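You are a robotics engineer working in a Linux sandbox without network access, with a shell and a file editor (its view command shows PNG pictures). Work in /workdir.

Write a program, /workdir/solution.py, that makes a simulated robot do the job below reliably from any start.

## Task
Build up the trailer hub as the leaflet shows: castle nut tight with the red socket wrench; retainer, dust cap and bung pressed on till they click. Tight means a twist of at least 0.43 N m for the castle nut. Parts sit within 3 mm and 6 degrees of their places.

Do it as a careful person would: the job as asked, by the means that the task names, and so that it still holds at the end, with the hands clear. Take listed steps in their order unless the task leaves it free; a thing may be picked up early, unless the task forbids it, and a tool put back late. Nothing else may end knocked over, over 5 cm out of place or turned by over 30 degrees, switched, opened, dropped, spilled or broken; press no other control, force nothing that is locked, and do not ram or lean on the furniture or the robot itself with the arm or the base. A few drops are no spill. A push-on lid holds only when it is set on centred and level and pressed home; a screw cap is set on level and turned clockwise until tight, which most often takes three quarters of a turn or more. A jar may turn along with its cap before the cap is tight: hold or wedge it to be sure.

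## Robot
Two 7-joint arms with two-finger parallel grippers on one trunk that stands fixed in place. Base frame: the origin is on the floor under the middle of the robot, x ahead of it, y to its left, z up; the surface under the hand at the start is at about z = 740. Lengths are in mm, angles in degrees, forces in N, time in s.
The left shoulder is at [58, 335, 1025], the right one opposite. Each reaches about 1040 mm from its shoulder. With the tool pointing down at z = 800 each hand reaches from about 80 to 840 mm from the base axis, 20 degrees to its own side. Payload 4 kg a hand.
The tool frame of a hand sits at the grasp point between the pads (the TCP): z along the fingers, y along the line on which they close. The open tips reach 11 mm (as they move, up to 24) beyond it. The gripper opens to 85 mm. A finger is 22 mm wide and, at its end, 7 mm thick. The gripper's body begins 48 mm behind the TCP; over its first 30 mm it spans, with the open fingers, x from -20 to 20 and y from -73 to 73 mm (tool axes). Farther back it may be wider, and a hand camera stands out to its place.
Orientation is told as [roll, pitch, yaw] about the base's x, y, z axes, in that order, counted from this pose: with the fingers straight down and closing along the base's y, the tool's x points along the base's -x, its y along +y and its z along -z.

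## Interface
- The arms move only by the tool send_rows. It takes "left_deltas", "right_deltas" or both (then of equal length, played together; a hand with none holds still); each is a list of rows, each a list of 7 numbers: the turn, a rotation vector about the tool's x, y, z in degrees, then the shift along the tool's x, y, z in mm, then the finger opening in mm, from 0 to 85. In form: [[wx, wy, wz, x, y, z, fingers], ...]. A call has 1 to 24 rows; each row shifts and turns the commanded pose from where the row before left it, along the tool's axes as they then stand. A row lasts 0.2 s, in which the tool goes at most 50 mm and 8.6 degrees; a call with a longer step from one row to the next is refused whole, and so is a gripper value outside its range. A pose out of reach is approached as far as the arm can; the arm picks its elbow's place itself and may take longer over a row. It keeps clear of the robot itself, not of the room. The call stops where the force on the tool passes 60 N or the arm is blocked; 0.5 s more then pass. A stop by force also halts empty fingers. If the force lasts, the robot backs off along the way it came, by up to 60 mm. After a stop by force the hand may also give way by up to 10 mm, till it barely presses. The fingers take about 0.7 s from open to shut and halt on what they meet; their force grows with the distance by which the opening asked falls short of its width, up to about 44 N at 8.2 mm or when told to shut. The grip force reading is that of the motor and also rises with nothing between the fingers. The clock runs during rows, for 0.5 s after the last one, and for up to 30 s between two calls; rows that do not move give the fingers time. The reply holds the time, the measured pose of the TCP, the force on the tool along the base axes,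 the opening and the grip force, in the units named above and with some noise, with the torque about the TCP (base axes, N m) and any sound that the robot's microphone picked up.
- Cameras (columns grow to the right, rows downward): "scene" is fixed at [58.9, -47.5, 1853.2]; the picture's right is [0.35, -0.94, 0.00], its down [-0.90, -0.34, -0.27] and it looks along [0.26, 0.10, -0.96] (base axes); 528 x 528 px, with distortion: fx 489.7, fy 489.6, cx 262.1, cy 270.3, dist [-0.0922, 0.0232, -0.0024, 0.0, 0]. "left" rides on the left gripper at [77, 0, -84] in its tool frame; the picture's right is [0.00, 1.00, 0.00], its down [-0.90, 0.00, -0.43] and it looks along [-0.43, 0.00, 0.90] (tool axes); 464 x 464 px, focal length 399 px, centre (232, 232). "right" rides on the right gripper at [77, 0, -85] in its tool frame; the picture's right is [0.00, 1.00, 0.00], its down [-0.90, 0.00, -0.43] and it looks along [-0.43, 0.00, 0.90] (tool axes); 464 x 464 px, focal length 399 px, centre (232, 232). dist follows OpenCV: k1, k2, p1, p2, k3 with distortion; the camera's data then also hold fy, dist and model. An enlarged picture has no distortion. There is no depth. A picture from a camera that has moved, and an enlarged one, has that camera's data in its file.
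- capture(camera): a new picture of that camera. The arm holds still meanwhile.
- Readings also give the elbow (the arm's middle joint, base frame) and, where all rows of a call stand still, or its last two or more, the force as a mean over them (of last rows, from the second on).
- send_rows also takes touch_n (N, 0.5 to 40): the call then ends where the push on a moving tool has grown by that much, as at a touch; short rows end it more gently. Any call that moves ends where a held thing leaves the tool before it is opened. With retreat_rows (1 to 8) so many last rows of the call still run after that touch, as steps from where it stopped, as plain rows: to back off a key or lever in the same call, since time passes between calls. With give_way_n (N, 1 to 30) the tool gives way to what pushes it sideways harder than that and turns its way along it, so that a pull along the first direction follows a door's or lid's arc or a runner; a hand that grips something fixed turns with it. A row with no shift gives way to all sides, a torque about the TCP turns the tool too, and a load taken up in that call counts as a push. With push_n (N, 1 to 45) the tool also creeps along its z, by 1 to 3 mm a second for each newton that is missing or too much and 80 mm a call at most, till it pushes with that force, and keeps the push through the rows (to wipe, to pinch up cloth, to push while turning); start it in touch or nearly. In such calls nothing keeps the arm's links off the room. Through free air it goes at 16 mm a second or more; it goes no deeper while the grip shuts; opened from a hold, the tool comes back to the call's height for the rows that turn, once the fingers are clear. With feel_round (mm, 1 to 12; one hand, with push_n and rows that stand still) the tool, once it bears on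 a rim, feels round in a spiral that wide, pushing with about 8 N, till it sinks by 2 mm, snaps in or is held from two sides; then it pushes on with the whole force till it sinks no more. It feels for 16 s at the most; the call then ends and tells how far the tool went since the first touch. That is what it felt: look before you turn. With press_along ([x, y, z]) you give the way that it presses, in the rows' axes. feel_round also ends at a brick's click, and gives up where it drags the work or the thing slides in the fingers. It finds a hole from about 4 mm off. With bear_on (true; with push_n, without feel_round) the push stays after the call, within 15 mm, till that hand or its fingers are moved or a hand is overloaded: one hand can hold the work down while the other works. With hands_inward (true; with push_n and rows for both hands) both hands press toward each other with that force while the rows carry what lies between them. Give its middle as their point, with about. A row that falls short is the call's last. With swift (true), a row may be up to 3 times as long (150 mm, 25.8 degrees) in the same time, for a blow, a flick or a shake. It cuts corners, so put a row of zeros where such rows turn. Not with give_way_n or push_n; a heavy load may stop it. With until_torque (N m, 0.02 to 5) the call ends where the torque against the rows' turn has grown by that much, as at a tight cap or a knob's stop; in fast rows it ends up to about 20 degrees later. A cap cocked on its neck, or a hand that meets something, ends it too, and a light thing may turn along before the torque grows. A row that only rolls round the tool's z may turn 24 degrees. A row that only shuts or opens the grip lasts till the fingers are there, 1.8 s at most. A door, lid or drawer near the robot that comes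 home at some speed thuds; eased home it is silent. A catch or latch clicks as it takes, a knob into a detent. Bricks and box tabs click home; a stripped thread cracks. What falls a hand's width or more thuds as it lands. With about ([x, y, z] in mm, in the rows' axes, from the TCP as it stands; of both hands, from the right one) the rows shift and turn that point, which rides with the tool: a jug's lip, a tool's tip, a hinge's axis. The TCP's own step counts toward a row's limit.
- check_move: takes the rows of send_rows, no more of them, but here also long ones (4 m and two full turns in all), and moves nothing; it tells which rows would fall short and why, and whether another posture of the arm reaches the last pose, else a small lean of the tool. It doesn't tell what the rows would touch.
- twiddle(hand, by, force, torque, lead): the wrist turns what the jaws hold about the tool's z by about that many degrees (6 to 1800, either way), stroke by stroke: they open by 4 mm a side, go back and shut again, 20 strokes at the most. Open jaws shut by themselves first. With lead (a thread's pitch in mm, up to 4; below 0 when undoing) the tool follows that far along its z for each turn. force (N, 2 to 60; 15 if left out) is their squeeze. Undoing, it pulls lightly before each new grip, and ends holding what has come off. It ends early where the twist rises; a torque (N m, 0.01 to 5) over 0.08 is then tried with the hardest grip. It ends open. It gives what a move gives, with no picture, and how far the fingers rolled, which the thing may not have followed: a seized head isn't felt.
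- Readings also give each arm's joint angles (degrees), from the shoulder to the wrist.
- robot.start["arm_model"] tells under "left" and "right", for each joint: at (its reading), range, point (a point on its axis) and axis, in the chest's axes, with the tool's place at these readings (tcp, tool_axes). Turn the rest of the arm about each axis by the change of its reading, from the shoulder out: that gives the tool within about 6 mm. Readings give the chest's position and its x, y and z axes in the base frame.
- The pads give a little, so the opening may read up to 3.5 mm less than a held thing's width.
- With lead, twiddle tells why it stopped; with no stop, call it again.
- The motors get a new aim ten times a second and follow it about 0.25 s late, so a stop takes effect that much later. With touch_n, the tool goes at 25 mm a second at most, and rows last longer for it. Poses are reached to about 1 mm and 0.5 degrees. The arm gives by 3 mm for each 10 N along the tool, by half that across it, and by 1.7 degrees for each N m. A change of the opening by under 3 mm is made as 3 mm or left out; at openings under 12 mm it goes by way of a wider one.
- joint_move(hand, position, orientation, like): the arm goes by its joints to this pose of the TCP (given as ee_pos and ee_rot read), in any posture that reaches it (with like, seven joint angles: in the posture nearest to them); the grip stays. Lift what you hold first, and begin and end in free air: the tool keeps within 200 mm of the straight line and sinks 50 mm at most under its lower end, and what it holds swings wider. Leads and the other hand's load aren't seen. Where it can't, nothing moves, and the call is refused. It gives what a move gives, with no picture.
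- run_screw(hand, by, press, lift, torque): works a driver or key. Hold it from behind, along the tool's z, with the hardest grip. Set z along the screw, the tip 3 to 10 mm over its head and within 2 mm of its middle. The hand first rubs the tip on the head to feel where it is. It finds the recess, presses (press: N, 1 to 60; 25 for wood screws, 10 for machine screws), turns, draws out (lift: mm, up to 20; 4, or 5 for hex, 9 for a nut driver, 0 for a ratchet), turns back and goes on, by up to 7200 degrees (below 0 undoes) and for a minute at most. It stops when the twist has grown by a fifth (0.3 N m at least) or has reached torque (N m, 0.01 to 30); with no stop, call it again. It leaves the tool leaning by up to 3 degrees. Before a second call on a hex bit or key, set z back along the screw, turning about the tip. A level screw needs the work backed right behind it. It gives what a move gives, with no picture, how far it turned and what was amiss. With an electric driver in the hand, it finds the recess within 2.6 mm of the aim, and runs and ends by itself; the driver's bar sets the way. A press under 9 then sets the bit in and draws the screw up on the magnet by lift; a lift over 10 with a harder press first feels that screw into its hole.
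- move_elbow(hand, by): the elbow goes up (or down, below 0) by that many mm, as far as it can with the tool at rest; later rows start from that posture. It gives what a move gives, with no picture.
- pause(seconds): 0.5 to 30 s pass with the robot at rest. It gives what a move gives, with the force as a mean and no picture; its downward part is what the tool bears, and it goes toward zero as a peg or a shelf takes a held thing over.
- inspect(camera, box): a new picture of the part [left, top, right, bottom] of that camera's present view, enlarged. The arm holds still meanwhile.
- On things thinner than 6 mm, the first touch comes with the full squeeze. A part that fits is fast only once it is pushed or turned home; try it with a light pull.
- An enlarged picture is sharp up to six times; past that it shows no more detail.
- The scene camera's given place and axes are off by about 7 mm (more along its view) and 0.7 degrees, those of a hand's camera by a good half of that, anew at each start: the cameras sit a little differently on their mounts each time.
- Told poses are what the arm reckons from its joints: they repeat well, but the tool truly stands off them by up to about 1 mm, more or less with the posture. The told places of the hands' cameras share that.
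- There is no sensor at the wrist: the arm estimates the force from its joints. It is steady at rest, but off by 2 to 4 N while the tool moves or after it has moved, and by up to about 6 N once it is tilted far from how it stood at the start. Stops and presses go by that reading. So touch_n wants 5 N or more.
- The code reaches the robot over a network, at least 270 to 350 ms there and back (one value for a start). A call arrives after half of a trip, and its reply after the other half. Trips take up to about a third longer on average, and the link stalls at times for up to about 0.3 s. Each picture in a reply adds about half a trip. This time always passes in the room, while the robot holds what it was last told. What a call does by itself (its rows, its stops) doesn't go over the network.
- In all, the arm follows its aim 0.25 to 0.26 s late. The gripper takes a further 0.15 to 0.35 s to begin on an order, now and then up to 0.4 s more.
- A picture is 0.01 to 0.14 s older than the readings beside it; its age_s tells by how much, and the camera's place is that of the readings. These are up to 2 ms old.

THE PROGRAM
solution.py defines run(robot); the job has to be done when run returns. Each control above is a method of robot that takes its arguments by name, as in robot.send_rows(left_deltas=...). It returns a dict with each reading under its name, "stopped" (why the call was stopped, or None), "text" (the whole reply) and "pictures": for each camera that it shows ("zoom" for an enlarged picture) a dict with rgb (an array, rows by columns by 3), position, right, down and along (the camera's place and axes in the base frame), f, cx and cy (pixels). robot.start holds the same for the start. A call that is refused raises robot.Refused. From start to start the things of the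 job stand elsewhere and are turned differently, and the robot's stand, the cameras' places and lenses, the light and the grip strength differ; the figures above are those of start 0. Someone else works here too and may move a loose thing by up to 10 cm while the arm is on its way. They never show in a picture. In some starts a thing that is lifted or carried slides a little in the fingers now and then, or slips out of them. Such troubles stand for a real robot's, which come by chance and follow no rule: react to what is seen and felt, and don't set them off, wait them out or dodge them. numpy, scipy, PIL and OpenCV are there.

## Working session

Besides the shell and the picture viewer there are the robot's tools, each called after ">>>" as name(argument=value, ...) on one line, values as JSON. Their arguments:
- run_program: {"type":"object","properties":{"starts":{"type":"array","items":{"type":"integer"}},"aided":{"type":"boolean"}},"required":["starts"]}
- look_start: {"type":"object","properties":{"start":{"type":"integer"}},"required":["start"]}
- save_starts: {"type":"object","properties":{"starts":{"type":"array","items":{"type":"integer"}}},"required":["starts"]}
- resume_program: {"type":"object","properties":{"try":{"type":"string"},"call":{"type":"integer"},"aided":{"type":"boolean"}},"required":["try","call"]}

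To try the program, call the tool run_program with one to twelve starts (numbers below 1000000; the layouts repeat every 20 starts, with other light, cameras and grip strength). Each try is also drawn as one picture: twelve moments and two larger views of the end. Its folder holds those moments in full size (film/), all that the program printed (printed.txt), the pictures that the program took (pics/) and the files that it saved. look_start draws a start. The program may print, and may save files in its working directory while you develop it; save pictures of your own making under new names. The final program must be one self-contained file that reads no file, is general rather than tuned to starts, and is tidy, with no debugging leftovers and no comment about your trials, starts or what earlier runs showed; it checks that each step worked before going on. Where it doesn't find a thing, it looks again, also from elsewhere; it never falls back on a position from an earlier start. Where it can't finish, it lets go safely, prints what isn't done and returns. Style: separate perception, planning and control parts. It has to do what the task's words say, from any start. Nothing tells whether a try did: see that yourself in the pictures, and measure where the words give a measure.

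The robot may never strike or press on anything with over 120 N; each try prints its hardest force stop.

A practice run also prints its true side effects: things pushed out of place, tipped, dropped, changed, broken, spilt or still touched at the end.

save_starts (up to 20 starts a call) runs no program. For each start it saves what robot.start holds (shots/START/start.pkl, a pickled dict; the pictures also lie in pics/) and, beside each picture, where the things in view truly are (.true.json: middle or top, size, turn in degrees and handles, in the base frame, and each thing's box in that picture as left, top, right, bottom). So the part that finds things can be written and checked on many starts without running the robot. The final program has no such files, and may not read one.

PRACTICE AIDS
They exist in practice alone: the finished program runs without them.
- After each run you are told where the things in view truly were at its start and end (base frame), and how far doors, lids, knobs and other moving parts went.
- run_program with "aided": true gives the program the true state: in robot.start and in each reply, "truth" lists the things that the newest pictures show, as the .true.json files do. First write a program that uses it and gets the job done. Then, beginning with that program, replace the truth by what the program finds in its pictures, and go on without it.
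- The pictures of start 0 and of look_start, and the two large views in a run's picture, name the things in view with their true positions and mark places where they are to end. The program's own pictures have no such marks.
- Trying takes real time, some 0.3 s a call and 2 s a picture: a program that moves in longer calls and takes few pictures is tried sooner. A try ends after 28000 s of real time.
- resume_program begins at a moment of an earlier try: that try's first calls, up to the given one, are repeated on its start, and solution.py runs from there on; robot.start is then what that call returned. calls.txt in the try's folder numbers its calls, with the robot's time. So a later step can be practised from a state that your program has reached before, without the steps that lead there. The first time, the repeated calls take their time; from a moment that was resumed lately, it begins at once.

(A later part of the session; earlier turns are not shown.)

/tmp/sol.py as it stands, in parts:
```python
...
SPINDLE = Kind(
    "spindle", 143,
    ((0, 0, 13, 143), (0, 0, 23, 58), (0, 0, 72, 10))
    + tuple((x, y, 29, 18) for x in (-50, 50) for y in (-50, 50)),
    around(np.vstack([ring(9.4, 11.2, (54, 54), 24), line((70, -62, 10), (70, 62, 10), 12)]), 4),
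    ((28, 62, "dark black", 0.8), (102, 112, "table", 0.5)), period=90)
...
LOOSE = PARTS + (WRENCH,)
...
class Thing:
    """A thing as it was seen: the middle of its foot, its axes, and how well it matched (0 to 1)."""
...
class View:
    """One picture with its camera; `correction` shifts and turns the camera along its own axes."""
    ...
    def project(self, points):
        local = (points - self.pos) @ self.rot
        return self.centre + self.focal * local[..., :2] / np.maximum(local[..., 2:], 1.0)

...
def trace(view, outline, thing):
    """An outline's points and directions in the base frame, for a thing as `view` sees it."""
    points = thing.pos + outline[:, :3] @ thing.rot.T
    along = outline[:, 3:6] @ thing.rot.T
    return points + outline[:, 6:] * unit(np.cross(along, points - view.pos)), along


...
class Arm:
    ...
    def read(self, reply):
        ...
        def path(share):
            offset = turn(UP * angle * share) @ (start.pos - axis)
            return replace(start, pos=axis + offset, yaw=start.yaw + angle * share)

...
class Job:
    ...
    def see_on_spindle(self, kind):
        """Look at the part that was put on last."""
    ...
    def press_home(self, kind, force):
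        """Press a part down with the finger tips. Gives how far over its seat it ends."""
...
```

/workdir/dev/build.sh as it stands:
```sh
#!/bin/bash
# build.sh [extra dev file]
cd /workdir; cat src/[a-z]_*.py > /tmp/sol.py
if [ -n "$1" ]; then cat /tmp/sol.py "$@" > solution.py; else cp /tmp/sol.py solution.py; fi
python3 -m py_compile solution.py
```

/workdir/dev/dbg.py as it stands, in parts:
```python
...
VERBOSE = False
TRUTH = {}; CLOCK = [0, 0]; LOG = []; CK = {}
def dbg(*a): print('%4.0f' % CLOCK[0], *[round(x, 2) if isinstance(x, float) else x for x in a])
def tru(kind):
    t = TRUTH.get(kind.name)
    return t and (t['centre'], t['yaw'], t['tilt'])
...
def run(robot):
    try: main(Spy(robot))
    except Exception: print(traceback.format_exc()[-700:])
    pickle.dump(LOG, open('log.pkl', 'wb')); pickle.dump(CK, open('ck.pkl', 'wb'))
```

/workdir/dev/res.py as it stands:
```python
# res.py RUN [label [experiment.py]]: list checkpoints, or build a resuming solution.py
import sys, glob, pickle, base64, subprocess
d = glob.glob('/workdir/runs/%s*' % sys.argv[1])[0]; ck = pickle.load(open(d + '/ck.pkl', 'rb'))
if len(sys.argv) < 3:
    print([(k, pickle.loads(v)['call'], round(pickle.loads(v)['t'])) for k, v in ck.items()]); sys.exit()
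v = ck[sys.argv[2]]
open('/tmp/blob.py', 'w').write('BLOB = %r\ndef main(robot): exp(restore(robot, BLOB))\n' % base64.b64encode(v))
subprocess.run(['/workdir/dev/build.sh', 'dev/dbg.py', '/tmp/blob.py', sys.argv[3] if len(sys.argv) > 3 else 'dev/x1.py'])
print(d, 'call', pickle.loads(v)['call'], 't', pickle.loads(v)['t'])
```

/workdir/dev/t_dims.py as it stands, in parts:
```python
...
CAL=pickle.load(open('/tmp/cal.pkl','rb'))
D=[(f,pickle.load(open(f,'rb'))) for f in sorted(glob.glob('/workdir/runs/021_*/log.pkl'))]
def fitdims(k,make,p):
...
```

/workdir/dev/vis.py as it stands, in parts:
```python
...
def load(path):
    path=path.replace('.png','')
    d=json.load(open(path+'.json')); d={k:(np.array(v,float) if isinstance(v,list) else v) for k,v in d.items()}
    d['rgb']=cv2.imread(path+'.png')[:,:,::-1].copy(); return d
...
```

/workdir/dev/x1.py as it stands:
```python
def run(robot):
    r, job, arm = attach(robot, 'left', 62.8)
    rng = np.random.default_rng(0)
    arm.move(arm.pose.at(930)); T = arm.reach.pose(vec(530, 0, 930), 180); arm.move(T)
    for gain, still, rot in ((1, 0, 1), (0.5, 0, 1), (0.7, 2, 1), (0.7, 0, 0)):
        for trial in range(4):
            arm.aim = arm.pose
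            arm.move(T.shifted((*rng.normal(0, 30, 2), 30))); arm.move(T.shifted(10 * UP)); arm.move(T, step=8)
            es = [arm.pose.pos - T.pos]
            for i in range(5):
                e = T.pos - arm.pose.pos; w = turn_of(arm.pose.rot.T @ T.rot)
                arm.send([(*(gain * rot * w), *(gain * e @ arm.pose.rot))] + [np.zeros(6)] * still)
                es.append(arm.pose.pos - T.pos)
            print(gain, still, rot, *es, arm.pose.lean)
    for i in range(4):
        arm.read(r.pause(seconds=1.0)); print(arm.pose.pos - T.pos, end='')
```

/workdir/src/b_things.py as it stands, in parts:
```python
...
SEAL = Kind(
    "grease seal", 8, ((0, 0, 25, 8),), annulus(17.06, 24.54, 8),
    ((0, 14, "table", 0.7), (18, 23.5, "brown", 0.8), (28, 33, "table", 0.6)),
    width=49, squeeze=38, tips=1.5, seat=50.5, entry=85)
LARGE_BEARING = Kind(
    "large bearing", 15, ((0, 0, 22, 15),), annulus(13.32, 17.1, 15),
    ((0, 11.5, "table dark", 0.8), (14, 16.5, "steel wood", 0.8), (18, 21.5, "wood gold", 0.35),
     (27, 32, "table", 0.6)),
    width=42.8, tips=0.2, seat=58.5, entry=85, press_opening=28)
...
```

```bash
cd /workdir; cut -c1-200 runs/028_start4/printed.txt | head -130; python3 dev/res.py 028
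```

```text
  36 leaflet (array([734., 144.]), array([ 730., -268.]))
  36 survey [('hub ca', 1.0, 'e(2.8 -2.2 0.0 y-0 t0)'), ('spindl', 1.0, 'e(1.5 -1.0 0.0 t0)'), ('red so', 0.98, 'e(-1.4 -0.3 0.0 y0 t0)'), ('nut re', 0.98, 'e(-0.4 -2.6 0.0 t0)'), ('rubber', 0.97, 'e(
  62    calib [ 0.5 -1.7  5.4 -0.2 -0.2  0.3  2.2 -1.2 -0.3] [0.98, 0.99, 0.88, 0.92, 1.0, 1.0] [array([ 0., -0.]), array([0.1, 0.1]), array([ 0.2, -0.1])]
  62 axis right [531.1  -0.8 740. ] -0.33
  89    calib [-2.4  2.9 -0.5 -0.1  0.  -0.  -1.2  0.5  0.1] [0.99, 0.99, 0.88, 0.92, 1.0, 1.0] [array([ 0.2, -0.1]), array([ 0.1, -0. ]), array([ 0.1, -0.1])]
  89 axis left [529.8  -0.3 740. ] -0.2
  89 == grease seal
  89   grasp left [398.3  98.  740. ] roll 180 lean 0.0 gap 26
  93   grasp left [396.1  99.  740. ] roll 180 lean 0.0 gap 26
 103   close 0.91 e(0.4 -0.5 0.0 t0) moved [ 0.2 -0.4  0. ]
 111   gripped [ 0.1 -0.1  0.7] 39.1 [-0.2  1.1  2.4]
 118    held [-1.1  0.3  0.5] 0.78 swung [-0.4  0.3 -0.3] 0.85 ang 1.2
 118   hold 0.78 [-1.1  0.3  0.5] e(0.2 -0.2 -0.1 t1)
 129   lowered 72.3 [ -0.6   0.7 -76.7] [0.2 0.  0.3] e(0.3 0.5 -85.7 t1)
 135    on spindle grease seal [0.1 0.1 2.3] 0.72 along 0.1 tilt 2.9
 135   seen 0.72 over seat 2.2 e(-0.1 -0.2 -0.3 t3)
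 135 == large bearing
 135   grasp left [386.9 -45.8 740. ] roll 190 lean 0.0 gap 27
 138   grasp left [387.1 -45.  740. ] roll 190 lean 0.0 gap 25
 149   close 0.96 e(0.2 -0.7 0.5 t0) moved [ 1.1 -0.7  0. ]
 157   gripped [ 0.1 -0.2  0.1] 42.8 [-1.1  0.8  0.5]
 164    held [-0.1  0.2 -0.1] 0.99 swung [-0.4  0.2  0.1] 0.99 ang 0.5
 164   hold 0.99 [-0.1  0.2 -0.1] e(0.1 -0.5 0.2 t0)
 175   lowered 74.9 [  0.5   0.5 -74.1] [1.6 0.3 1.5] e(0.3 1.1 -84.6 t0)
 181    on spindle large bearing [-0.4  0.1 16.4] 0.74 along -0.9 tilt 0.3
 181   seen 0.74 over seat 17.2 e(-0.3 -0.4 1.2 t0)
 203    pressed [529.4  -1.2 840.1] [-3.2  4.  46.9] 27.9 False
 204    stop [528.7   0.3 852.1] [0.6 1.1 0.4] stopped in row 5 (left hand): the held thing left the tool; the commanded pose is now the 
 204   left 3.0
 208    on spindle large bearing [0.2 0.1 2.7] 0.71 along 0.3 tilt 1.7
 208   seen 0.71 over seat 2.4 e(-0.1 -0.1 -0.6 t2)
 233    pressed [529.8  -0.2 837. ] [-2.3  2.3 53.7] 26.7 False
 235    stop [529.3   0.6 841.3] [ 1.2  1.5 -0.1] stopped in row 5 (left hand): the held thing left the tool; the commanded pose is now the 
 235   left -0.1
 238    on spindle large bearing [ 0.3 -0.1 -0.5] 0.73 along 1.0 tilt 0.4
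 238   seen 0.73 over seat -1.4 e(-0.1 -0.2 -1.4 t0)
 238 == hub casting
 238   grasp left [474.8 332.8 740. ] roll 216 lean 0.0 gap 81
 244   grasp left [471.7 334.8 740. ] roll 216 lean 0.0 gap 83
 252   close 0.89 e(0.3 -0.2 0.0 y-0 t0) moved [ 0.6 -0.1  0. ]
 264   gripped [ 0.4  0.3 -0.2] 56.4 [2.8 0.5 0.7]
 272    held [ 0.4  0.3 -0.2] 0.81 swung [ 0.2  0.3 -0.2] 0.8 ang 0.2
 272   hold 0.81 [ 0.4  0.3 -0.2] e(-0.1 -0.1 0.0 y-0 t1)
 282   lowered 50.7 [  0.9  -0.3 -98.3] [ 1.8  0.5 -4.5] e(0.6 0.5 -107.3 y-0 t1)
 287    on spindle hub casting [ 0.6 -0.2  0.2] 0.97 along 1.4 tilt 0.1
 287   seen 0.97 over seat -1.1 e(-0.2 -0.5 -1.1 y-0 t0)
 287 == small bearing
 287   grasp left [483.8 167.8 740. ] roll 180 lean 0.0 gap 30
 292   grasp left [484.8 168.5 740. ] roll 180 lean 0.0 gap 30
 302   close 1.0 e(-0.1 -0.6 0.5 t0) moved [ 0.2 -0.1  0. ]
 308   gripped [-0.2 -0.1  0.2] 38.8 [2.  0.  1.1]
 315    held [ 1.   0.1 -0.2] 1.0 swung [ 0.9  0.1 -0.1] 1.0 ang 0.1
 315   hold 1.0 [ 1.   0.1 -0.2] e(0.0 -0.8 -0.2 t1)
 320   lowered 112.5 [  0.6  -0.7 -36.5] [0.4 0.5 0.9] e(-0.6 -0.9 -46.0 t1)
 325    on spindle small bearing [-2.   0.7  9.4] 0.89 along -4.5 tilt 4.1
 325   seen 0.89 over seat 12.1 e(-0.1 -0.4 0.6 t4)
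 345    pressed [530.3  -0.3 881.2] [-1.7  3.2 46.8] 19.5 False
 346   left 2.1
 350    on spindle small bearing [ 0.3 -0.3  2.1] 0.89 along 1.0 tilt 0.2
 350   seen 0.89 over seat 1.2 e(-0.2 -0.3 -1.3 t0)
 370    pressed [529.4   0.5 881.2] [-3.8  2.6 54.5] 20.1 False
 372   left 2.1
 375    on spindle small bearing [ 0.2 -0.2  2. ] 0.88 along 0.6 tilt 0.3
 375   seen 0.88 over seat 1.5 e(-0.2 -0.3 -1.0 t1)
 393    pressed [529.3  -0.1 881. ] [-2.7  3.9 53.6] 18.3 False
 394    stop [530.   -0.7 886.8] [1.  0.6 0. ] stopped in row 5 (left hand): the held thing left the tool; the commanded pose is now the 
 394   left 1.9
 398    on spindle small bearing [ 0.1 -0.3  2.1] 0.89 along 0.7 tilt 0.2
 398   seen 0.89 over seat 1.4 e(-0.3 -0.5 -0.1 t1)
 398 == spindle washer
 398   grasp left [ 419.3 -140.4  758. ] roll 180 lean 0.0 gap 36
 401   grasp left [ 419.8 -139.9  758. ] roll 180 lean 0.0 gap 36
 411   close 1.0 e(0.0 -0.5 0.0 t0) moved [ 0.2 -0.6  0. ]
 421   gripped [0.5 0.1 0.7] 32.9 [1.7 0.2 1.3]
 428    held [-0.4  0.5 -0.2] 0.96 swung [-0.6  0.5  0. ] 0.96 ang 0.4
 428   hold 0.96 [-0.4  0.5 -0.2] e(-0.4 -0.4 0.6 t0)
 438   lowered 119.5 [  0.4  -0.2 -29.5] [1.  0.  0.9] e(0.3 -0.4 -39.5 t0)
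 442    on spindle spindle washer [0.3 0.4 1.7] 0.78 along -0.0 tilt 0.6
 442   seen 0.78 over seat 1.7 e(-0.9 0.1 -0.3 t1)
 456    pressed [529.9  -0.4 884.9] [-1.7  3.  16. ] 19.2 False
 457   left 1.8
 460    on spindle spindle washer [-0.   0.3  1.9] 0.8 along -0.4 tilt 0.4
 460   seen 0.8 over seat 2.2 e(-0.1 -0.1 0.2 t0)
 460 == castle nut
 460   grasp left [ 370.9 -217.8  740. ] roll 133 lean 0.0 gap 29
 465   grasp left [ 371.2 -218.3  740. ] roll 134 lean 0.0 gap 29
 475   close 0.0 e(7.2 54.7 0.0 y-7 t0) moved [ 8. -7.  0.]
 475   grasp failed
 478   grasp left [ 371.2 -218.3  740. ] roll 134 lean 0.0 gap 29
 480   grasp left [ 371.9 -280.2  740. ] roll 208 lean 0.0 gap 37
 484   grasp left [ 372.  -280.3  740. ] roll 208 lean 0.0 gap 37
 494   close 0.95 e(0.1 -0.6 0.0 y-1 t0) moved [ 0.2 -0.3  0. ]
 500   gripped [-0.2 -0.  -0.2] 23.9 [-0.1  0.7  1. ]
 508    held [ 0.1  0.4 -0.2] 0.75 swung [-4.2  0.5  4.2] 0.92 ang 4.9
 508   hold 0.92 [-4.2  0.5  4.2] e(-2.5 1.4 -3.9 y-0 t0)
 512   lowered 130.9 [  0.   -0.3 -18.1] [ 0.6 -0.2  1. ] e(0.9 -0.6 -28.1 y-1 t0)
 516    on spindle castle nut [ 2.3 -2.8 11. ] 0.5 along 7.2 tilt 3.5
 516   seen 0.5 over seat 8.4 e(-1.1 -0.3 -4.1 y-3 t19)
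 586    twiddle [530.7  -0.7 894.2] [-0.4 -0.5  0. ] 159.4 {'stopped': None, 'time': 586.2, 'fingers rolled': 900.0, 'strokes': 6}
 589    on spindle castle nut [-0.1 -0.2  7.3] 0.95 along -0.0 tilt 0.2
 589   seen 0.95 over seat 7.3 e(-0.3 -0.4 -0.2 y0 t0)
 662    twiddle [529.8  -0.4 892.3] [-0.8 -0.1  0. ] 159.8 {'stopped': None, 'time': 662.5, 'fingers rolled': 900.0, 'strokes': 6}
 666    on spindle castle nut [-0.  -0.   2.3] 0.96 along -0.0 tilt 0.5
 666   seen 0.96 over seat 2.3 e(-0.2 -0.3 -0.2 y-0 t0)
 762    twiddle [529.9  -0.2 889.7] [-0.2 -0.5  0. ] -39.3 {'stopped': 'it turns too hard, or the strokes slip, at about 0.41 N m', 'time': 761.7, 'fingers rolled': 382.0, 'strokes': 9}
 765    on spindle castle nut [ 0.2 -0.3  0.5] 0.88 along 0.4 tilt 1.0
 765   seen 0.88 over seat 0.2 e(-0.1 -0.6 -0.3 y-0 t0)
 765 == wrench
 767    on spindle castle nut [ 0.2 -0.3  0.5] 0.9 along 0.4 tilt 1.1
 767   seen 0.9 over seat 0.1 e(-0.1 -0.6 -0.4 y-0 t0)
 767   grasp right [ 535.6 -368.3  740. ] roll 126 lean 0.0 gap 48
 776   grasp right [ 537.6 -368.   740. ] roll 126 lean 0.0 gap 48
 784   close 0.99 e(0.7 -0.0 0.0 y-0 t0) moved [0.1 0.  0. ]
 791   gripped [-0.5 -0.1  0.5] 34.7 [ 0.3 -2.   1.9]
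 800    held [ 0.7 -1.  -0.8] 0.79 swung [-0.6 -0.9 -2.6] 0.93 ang 3.1
 800   hold 0.93 [-0.6 -0.9 -2.6] e(-2.0 -1.1 3.1 y1 t0)
 809   lowered 135.3 [  0.4  -0.1 -13.7] [ 0.2  0.3 -0.3] e(-1.5 0.1 -22.7 y-0 t0)
 813    stop [532.1   0.3 904.3] [ 1.1  0.3 -0.3] stopped in row 4 (right hand): it sank and bears again, or is held from two sides; the com
 814   felt 125.0 [ -0.9   0.1 -24. ] [ 0.2 -0.4 -1.5]
 821   turned -89 0.38 [-3.4 -2.3 -4. ] False ([530.0, 0.0, 867.0], 97.0, 0) ([530.0, 0.0, 825.0], -1.0, 0)
 823    stop [530.2  -0.6 904.7] [-0.5  0.9 -0.8] stopped in row 6 (right hand): the torque grew by the amount asked; the commanded pose is 
 823   turned -108 0.3 [-0.5  0.9 -0.8] True ([530.0, 0.0, 867.0], 97.0, 0) ([530.0, 0.0, 825.0], -1.0, 0)
 824   twist -108 1.52 [1.9 0.  2. ]
 827    held [0.4 1.8 1.9] 0.81 swung [-0.1  1.9  1.2] 0.82 ang 1.2
 827   hold 0.81 [0.4 1.8 1.9] e(1.5 2.1 1.8 y1 t1)
 831    held [ 0.2  0.8 -0.4] 0.82 swung [-0.1  1.1 -1.4] 0.95 ang 1.4
 831   hold 0.95 [-0.1  1.1 -1.4] e(3.1 0.3 3.0 y2 t2)
 840    held [ 0.  -0.6 -0.4] 0.9 swung [ 0.1 -0.6 -0.1] 0.89 ang 0.4
 840   hold 0.9 [ 0.  -0.6 -0.4] e(3.2 1.2 2.8 y2 t3)
 849 == nut retainer
[('fit_grease_seal', 43, 89), ('lower_onto_spindle_grease_seal', 54, 112), ('seat_grease_seal', 66, 131), ('fit_large_bearing', 69, 135), ('lower_onto_spindle_large_bearing', 81, 159), ('seat_large_bearing', 93, 177), ('fit_hub_casting', 136, 238), ('lower_onto_spindle_hub_casting', 151, 266), ('seat_hub_casting', 160, 284), ('fit_small_bearing', 163, 287), ('lower_onto_spindle_small_bearing', 174, 310), ('seat_small_bearing', 181, 322), ('fit_spindle_washer', 241, 398), ('lower_onto_spindle_spindle_washer', 255, 422), ('seat_spindle_washer', 267, 439), ('fit_castle_nut', 284, 460), ('lower_onto_spindle_castle_nut',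 303, 502), ('run_nut_down', 310, 514), ('tighten_nut', 342, 765), ('lower_onto_spindle_red_socket_wrench', 354, 792), ('pull_wrench_red_socket_wrench', 368, 816), ('put_back_red_socket_wrench', 374, 827), ('fit_nut_retainer', 383, 849), ('lower_onto_spindle_nut_retainer', 393, 869), ('seat_nut_retainer', 404, 884), ('fit_dust_cap', 423, 906), ('lower_onto_spindle_dust_cap', 444, 939), ('seat_dust_cap', 451, 952), ('fit_rubber_bung', 470, 974), ('lower_onto_spindle_rubber_bung', 490, 1005), ('seat_rubber_bung', 502, 1020)]
```

View /workdir/runs/028_start4/film.png

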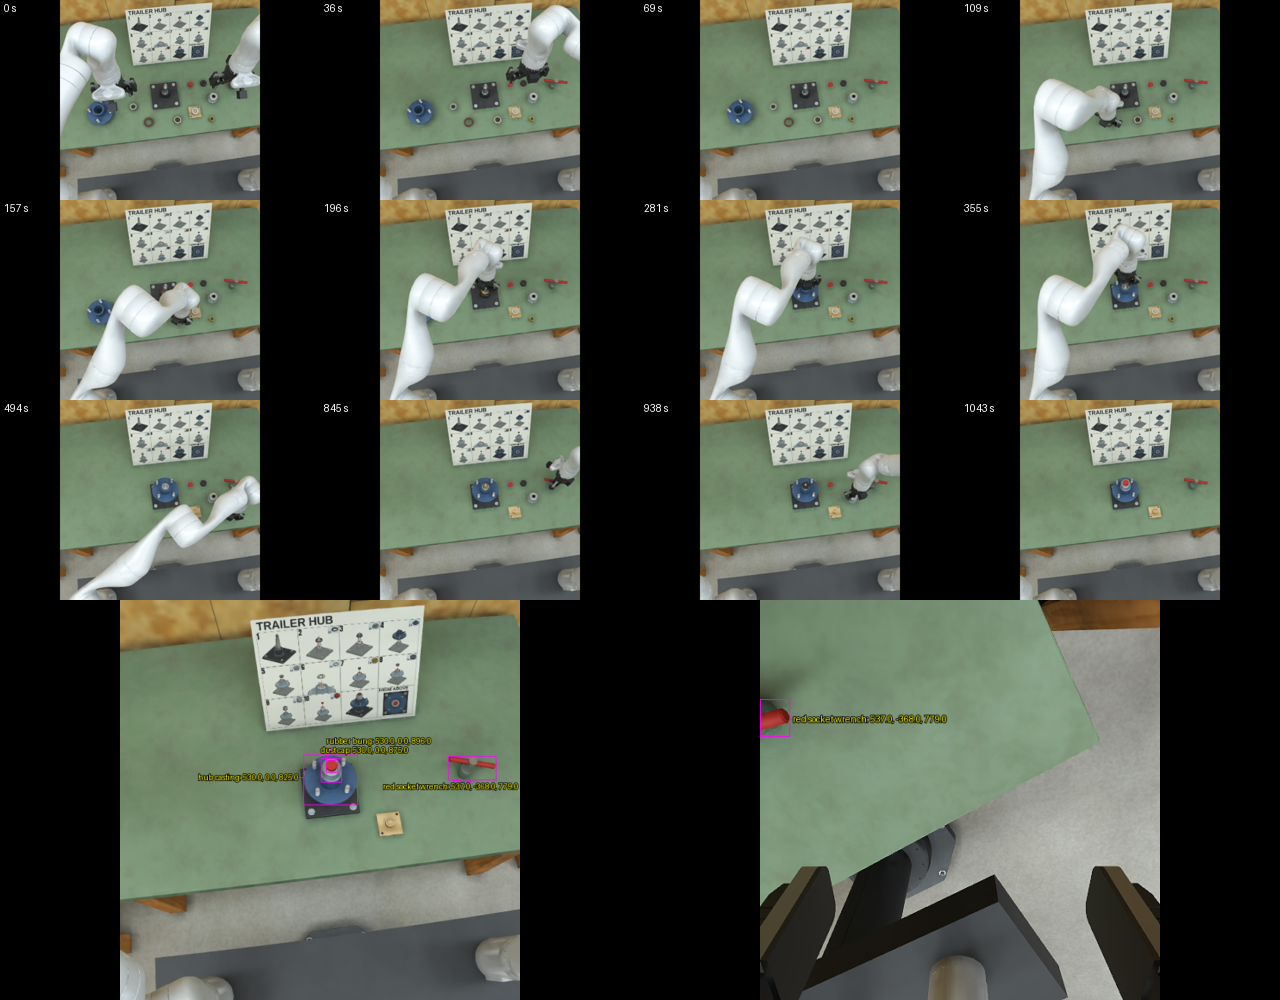

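```bash
cd /workdir; cat > dev/logs.py <<'E'
import sys, glob, pickle, numpy as np, cv2
sys.path.insert(0, '/tmp'); import importlib, sol
from sol import *
sol.dbg = lambda *a: None
np.set_printoptions(precision=1, suppress=True, linewidth=220, legacy='1.25')
KINDS = {k.name: k for k in LOOSE + (SPINDLE,)}
def entries(pattern, name):
    for d in sorted(glob.glob('/workdir/runs/%s' % pattern)):
        try: log = pickle.load(open(d + '/log.pkl', 'rb'))
        except Exception: continue
        for e in log:
            if e[0] != name: continue
            v = View.__new__(View); v.__dict__.update(e[1])
            a = [Thing(KINDS[x[0]], x[1], x[2]) if isinstance(x, tuple) and isinstance(x[0], str) else KINDS[x] if isinstance(x, str) else x for x in e[2]]
            yield d.split('/')[-1], v, a, e[3], e[4]
def draw(v, outline, things, size=400):
    k = size / v.rgb.shape[0]; im = cv2.resize(v.rgb, None, fx=k, fy=k, interpolation=cv2.INTER_AREA if k < 1 else cv2.INTER_CUBIC).copy()
    for t, c in zip(things, ((0, 255, 0), (255, 0, 255), (255, 255, 0))):
        for p in (v.project(trace(v, outline, t)[0]) + 0.5) * k: cv2.circle(im, (int(p[0]), int(p[1])), 1, c, -1)
    return im
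def sheet(ims, cols, out, labels=None):
    if labels:
        for im, l in zip(ims, labels): cv2.putText(im, l, (3, 14), 0, 0.45, (255, 255, 0), 1)
    ims = ims + [ims[0] * 0] * (-len(ims) % cols)
    cv2.imwrite(out, np.vstack([np.hstack(ims[i:i + cols]) for i in range(0, len(ims), cols)])[..., ::-1])
E
cat > /tmp/t.py <<'E'
import sys; sys.path.insert(0,'/workdir/dev')
from logs import *
ims=[]
for d,v,a,tr,t in entries('028*','locate_held'):
    g=a[0]; k=g.kind
    o=k.outline if k.held_outline is None else k.held_outline
    ims.append(draw(v,o,[g],380))
sheet(ims[:12],4,'/tmp/h.png')
E
python3 /tmp/t.py
```

```text
(no output)
```

View /tmp/h.png

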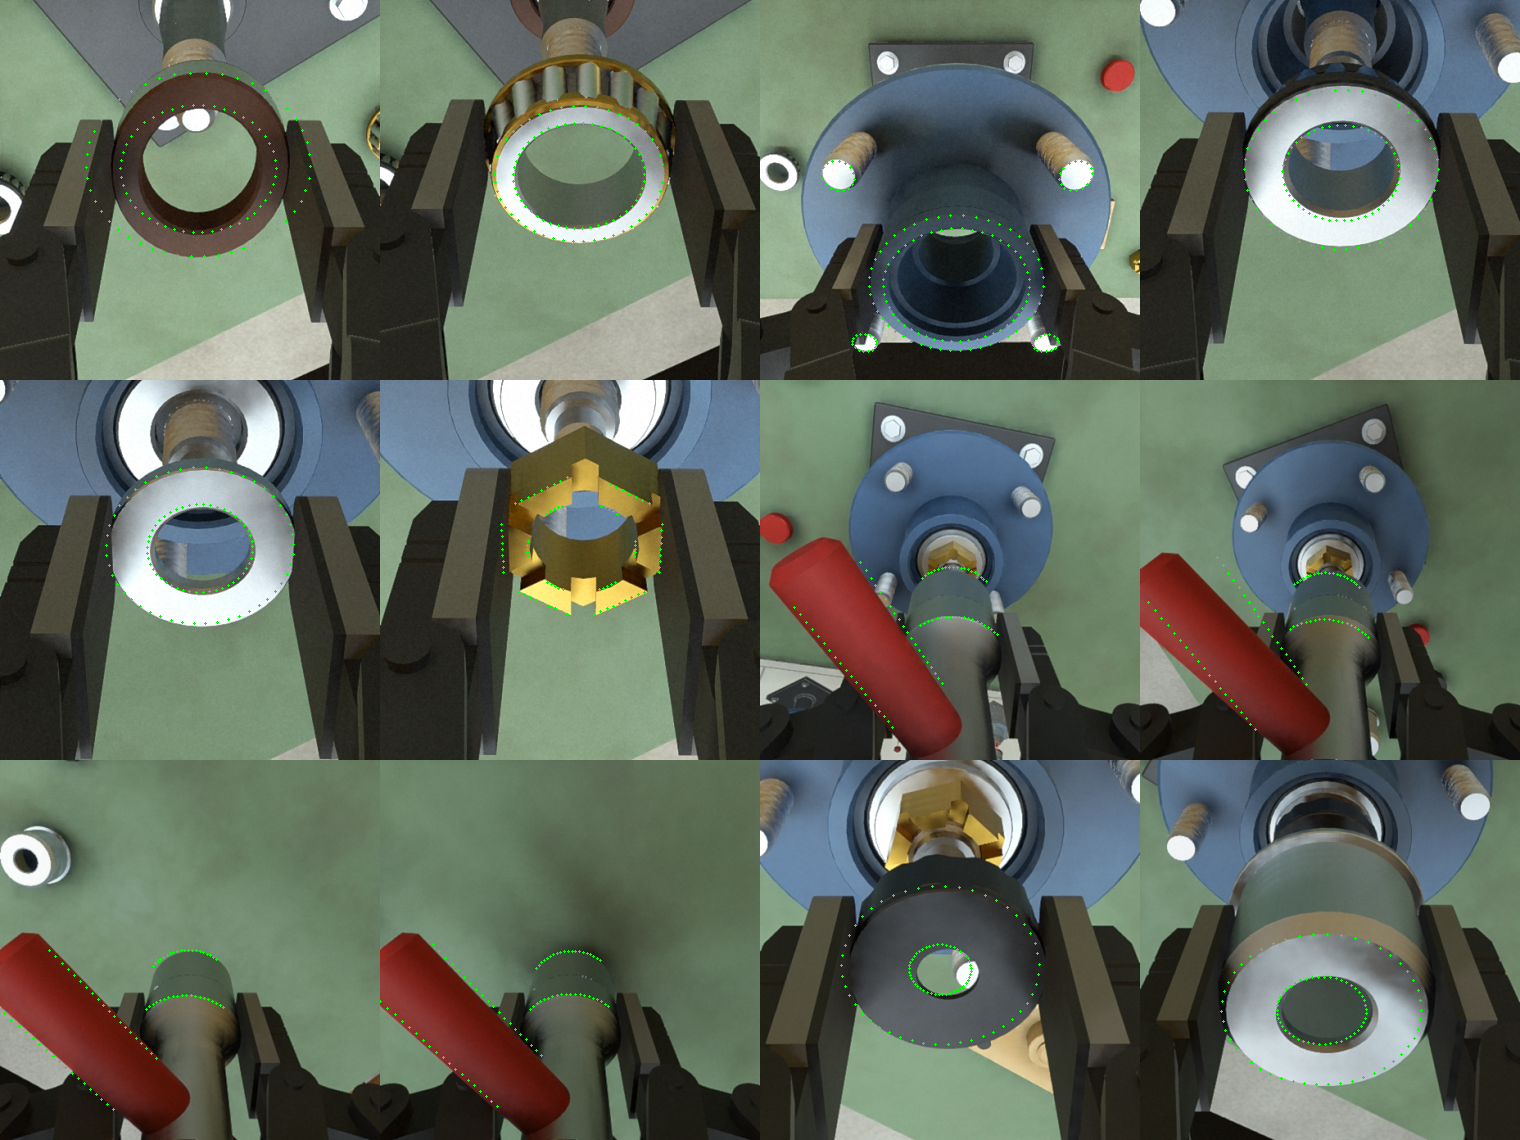

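```bash
cd /workdir; python3 - <<'E'
s=open('dev/dbg.py').read()
s=s.replace("""def dbg(*a): print('%4.0f' % CLOCK[0], *[round(x, 2) if isinstance(x, float) else x for x in a])""",
"""OUT = io.StringIO()
def dbg(*a): print('%4.0f' % CLOCK[0], *[round(x, 2) if isinstance(x, float) else x for x in a], file=OUT)""")
s=s.replace("""    except Exception: print(traceback.format_exc()[-700:])
""","""    except Exception: print(traceback.format_exc()[-400:]); dbg(traceback.format_exc())
    open('dbg.txt', 'w').write(OUT.getvalue())
""")
open('dev/dbg.py','w').write(s)
E
cat > dev/x1.py <<'E'
def exp(job):
    global VERBOSE; VERBOSE = True
    arm = job.arm
    job.see_on_spindle(LARGE_BEARING); dbg(tru(SEAL), tru(LARGE_BEARING))
    job.press_home(LARGE_BEARING, 46.0)
    job.see_on_spindle(LARGE_BEARING); dbg(tru(SEAL), tru(LARGE_BEARING))
    job.press_home(LARGE_BEARING, 53.0)
    job.see_on_spindle(LARGE_BEARING); dbg(tru(SEAL), tru(LARGE_BEARING))
E
python3 dev/res.py 028 seat_large_bearing
```

```text
/workdir/runs/028_start4 call 93 t 176.8
```

>>> resume_program(try="028_start4", call=93, aided=true)

```text
start 4: the program ran to its end; ended at 243 s after 47 calls; force stops 0; side effects: none; picture: runs/029_start4/film.png
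truly, at the start (base frame, mm): grease seal middle [396.0, 99.0, 744.0], turned 150.0 degrees; large bearing middle [388.0, -45.0, 747.0], turned 68.0 degrees; hub casting middle [472.0, 335.0, 775.0], turned 36.0 degrees; small bearing middle [485.0, 169.0, 747.0], turned 5.0 degrees; spindle washer middle [420.0, -140.0, 760.0], turned -90.0 degrees; castle nut middle [371.0, -218.0, 747.0], turned 163.0 degrees; nut retainer middle [573.0, -216.0, 746.0], turned 108.0 degrees; dust cap middle [481.0, -246.0, 759.0], turned -21.0 degrees; rubber bung middle [573.0, -145.0, 747.0], turned 88.0 degrees; red socket wrench middle [537.0, -368.0, 779.0], turned -104.0 degrees
truly, at the end (base frame, mm): grease seal middle [530.0, 0.0, 794.0], turned 151.0 degrees; large bearing middle [530.0, 0.0, 806.0], turned 72.0 degrees; small bearing middle [485.0, 169.0, 747.0], turned 5.0 degrees; spindle washer middle [420.0, -140.0, 760.0], turned -90.0 degrees; castle nut middle [371.0, -218.0, 747.0], turned 163.0 degrees; nut retainer middle [573.0, -216.0, 746.0], turned 108.0 degrees; dust cap middle [481.0, -246.0, 759.0], turned -21.0 degrees; rubber bung middle [573.0, -145.0, 747.0], turned 88.0 degrees; trailer hub leaflet middle [823.0, -62.0, 873.0], turned -90.0 degrees; red socket wrench middle [537.0, -368.0, 779.0], turned -104.0 degrees
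```

```bash
cd /workdir; cat runs/029*/dbg.txt; ls runs/029*/pics
```

```text
 183    on spindle large bearing [-0.1  0.2 16.4] 0.74 along -0.6 tilt 0.1
 183   seen 0.74 over seat 16.9 e(-0.1 -0.2 0.9 t0)
 183 ([530.0, 0.0, 797.0], 151.0, 3) ([530.0, 0.0, 822.0], 72.0, 0)
 198      press [530.5  -1.1 851.8] [1.4 1.7 7.8] 28.5 False
 199      press [530.6  -1.2 851.1] [-1.4  2.6 12.8] 28.5 False
 200      press [530.4  -1.1 848.8] [-0.1  3.7 15.1] 28.8 False
 201      press [530.5  -0.9 846.6] [ 0.4  0.7 18.3] 28.8 False
 203      press [530.6  -0.5 843.5] [-1.   2.7 22.6] 33.2 False
 204      press [529.8  -1.5 843.9] [-1.3  2.3 29.2] 26.4 False
 205      press [529.5  -1.7 843.5] [-1.3  2.5 35.4] 27.3 False
 206      press [529.2  -1.6 843.3] [-1.9  2.3 42. ] 27.9 False
 208      press [530.3  -0.4 836.7] [ 0.8  0.5 40.2] 29.4 False
 209      press [530.2  -0.4 837. ] [-0.3  3.1 47.4] 27.3 False
 209    pressed [530.2  -0.4 837. ] [-0.3  3.1 47.4] 27.3 False
 210    stop [527.2   0.6 844.5] [ 0.   1.2 -0.8] stopped in row 5 (left hand): the held thing left the tool; the commanded pose is now the 
 214    on spindle large bearing [-0.2 -0.3 -0.1] 0.73 along -0.1 tilt 0.6
 214   seen 0.73 over seat -0.0 e(-0.4 -0.6 -0.0 t0)
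 214 ([530.0, 0.0, 794.0], 151.0, 0) ([530.0, 0.0, 806.0], 72.0, 0)
 228      press [529.2  -0.4 837.1] [-3.8  3.5 11.4] 27.9 False
 230      press [529.1  -0.6 837. ] [-4.1  4.4 18.5] 28.5 False
 231      press [529.   -0.6 836.9] [-5.2  4.6 25.8] 28.8 False
 232      press [529.   -0.5 836.8] [-5.2  4.6 31.1] 28.8 False
 233      press [529.   -0.5 837. ] [-4.   3.7 38.8] 26.7 False
 234      press [529.   -0.5 837. ] [-5.3  5.2 46.6] 26.7 False
 235      press [528.9  -0.4 837. ] [-6.1  5.4 54.2] 26.7 False
 236      press [528.8  -0.2 836.8] [-3.3  3.4 55.7] 26.7 False
 236    pressed [528.8  -0.2 836.8] [-3.3  3.4 55.7] 26.7 False
 238    stop [529.1  -0.1 838.7] [0.7 0.6 0.1] stopped in row 5 (left hand): the held thing left the tool; the commanded pose is now the 
 242    on spindle large bearing [-0.1 -0.1 -0.3] 0.74 along -0.2 tilt 0.2
 242   seen 0.74 over seat -0.1 e(-0.3 -0.4 -0.1 t0)
 242 ([530.0, 0.0, 794.0], 151.0, 0) ([530.0, 0.0, 806.0], 72.0, 0)
120_left.json
120_left.png
121_right.json
121_right.png
124_zoom.json
124_zoom.png
149_zoom.json
149_zoom.png
170_zoom.json
170_zoom.png
```

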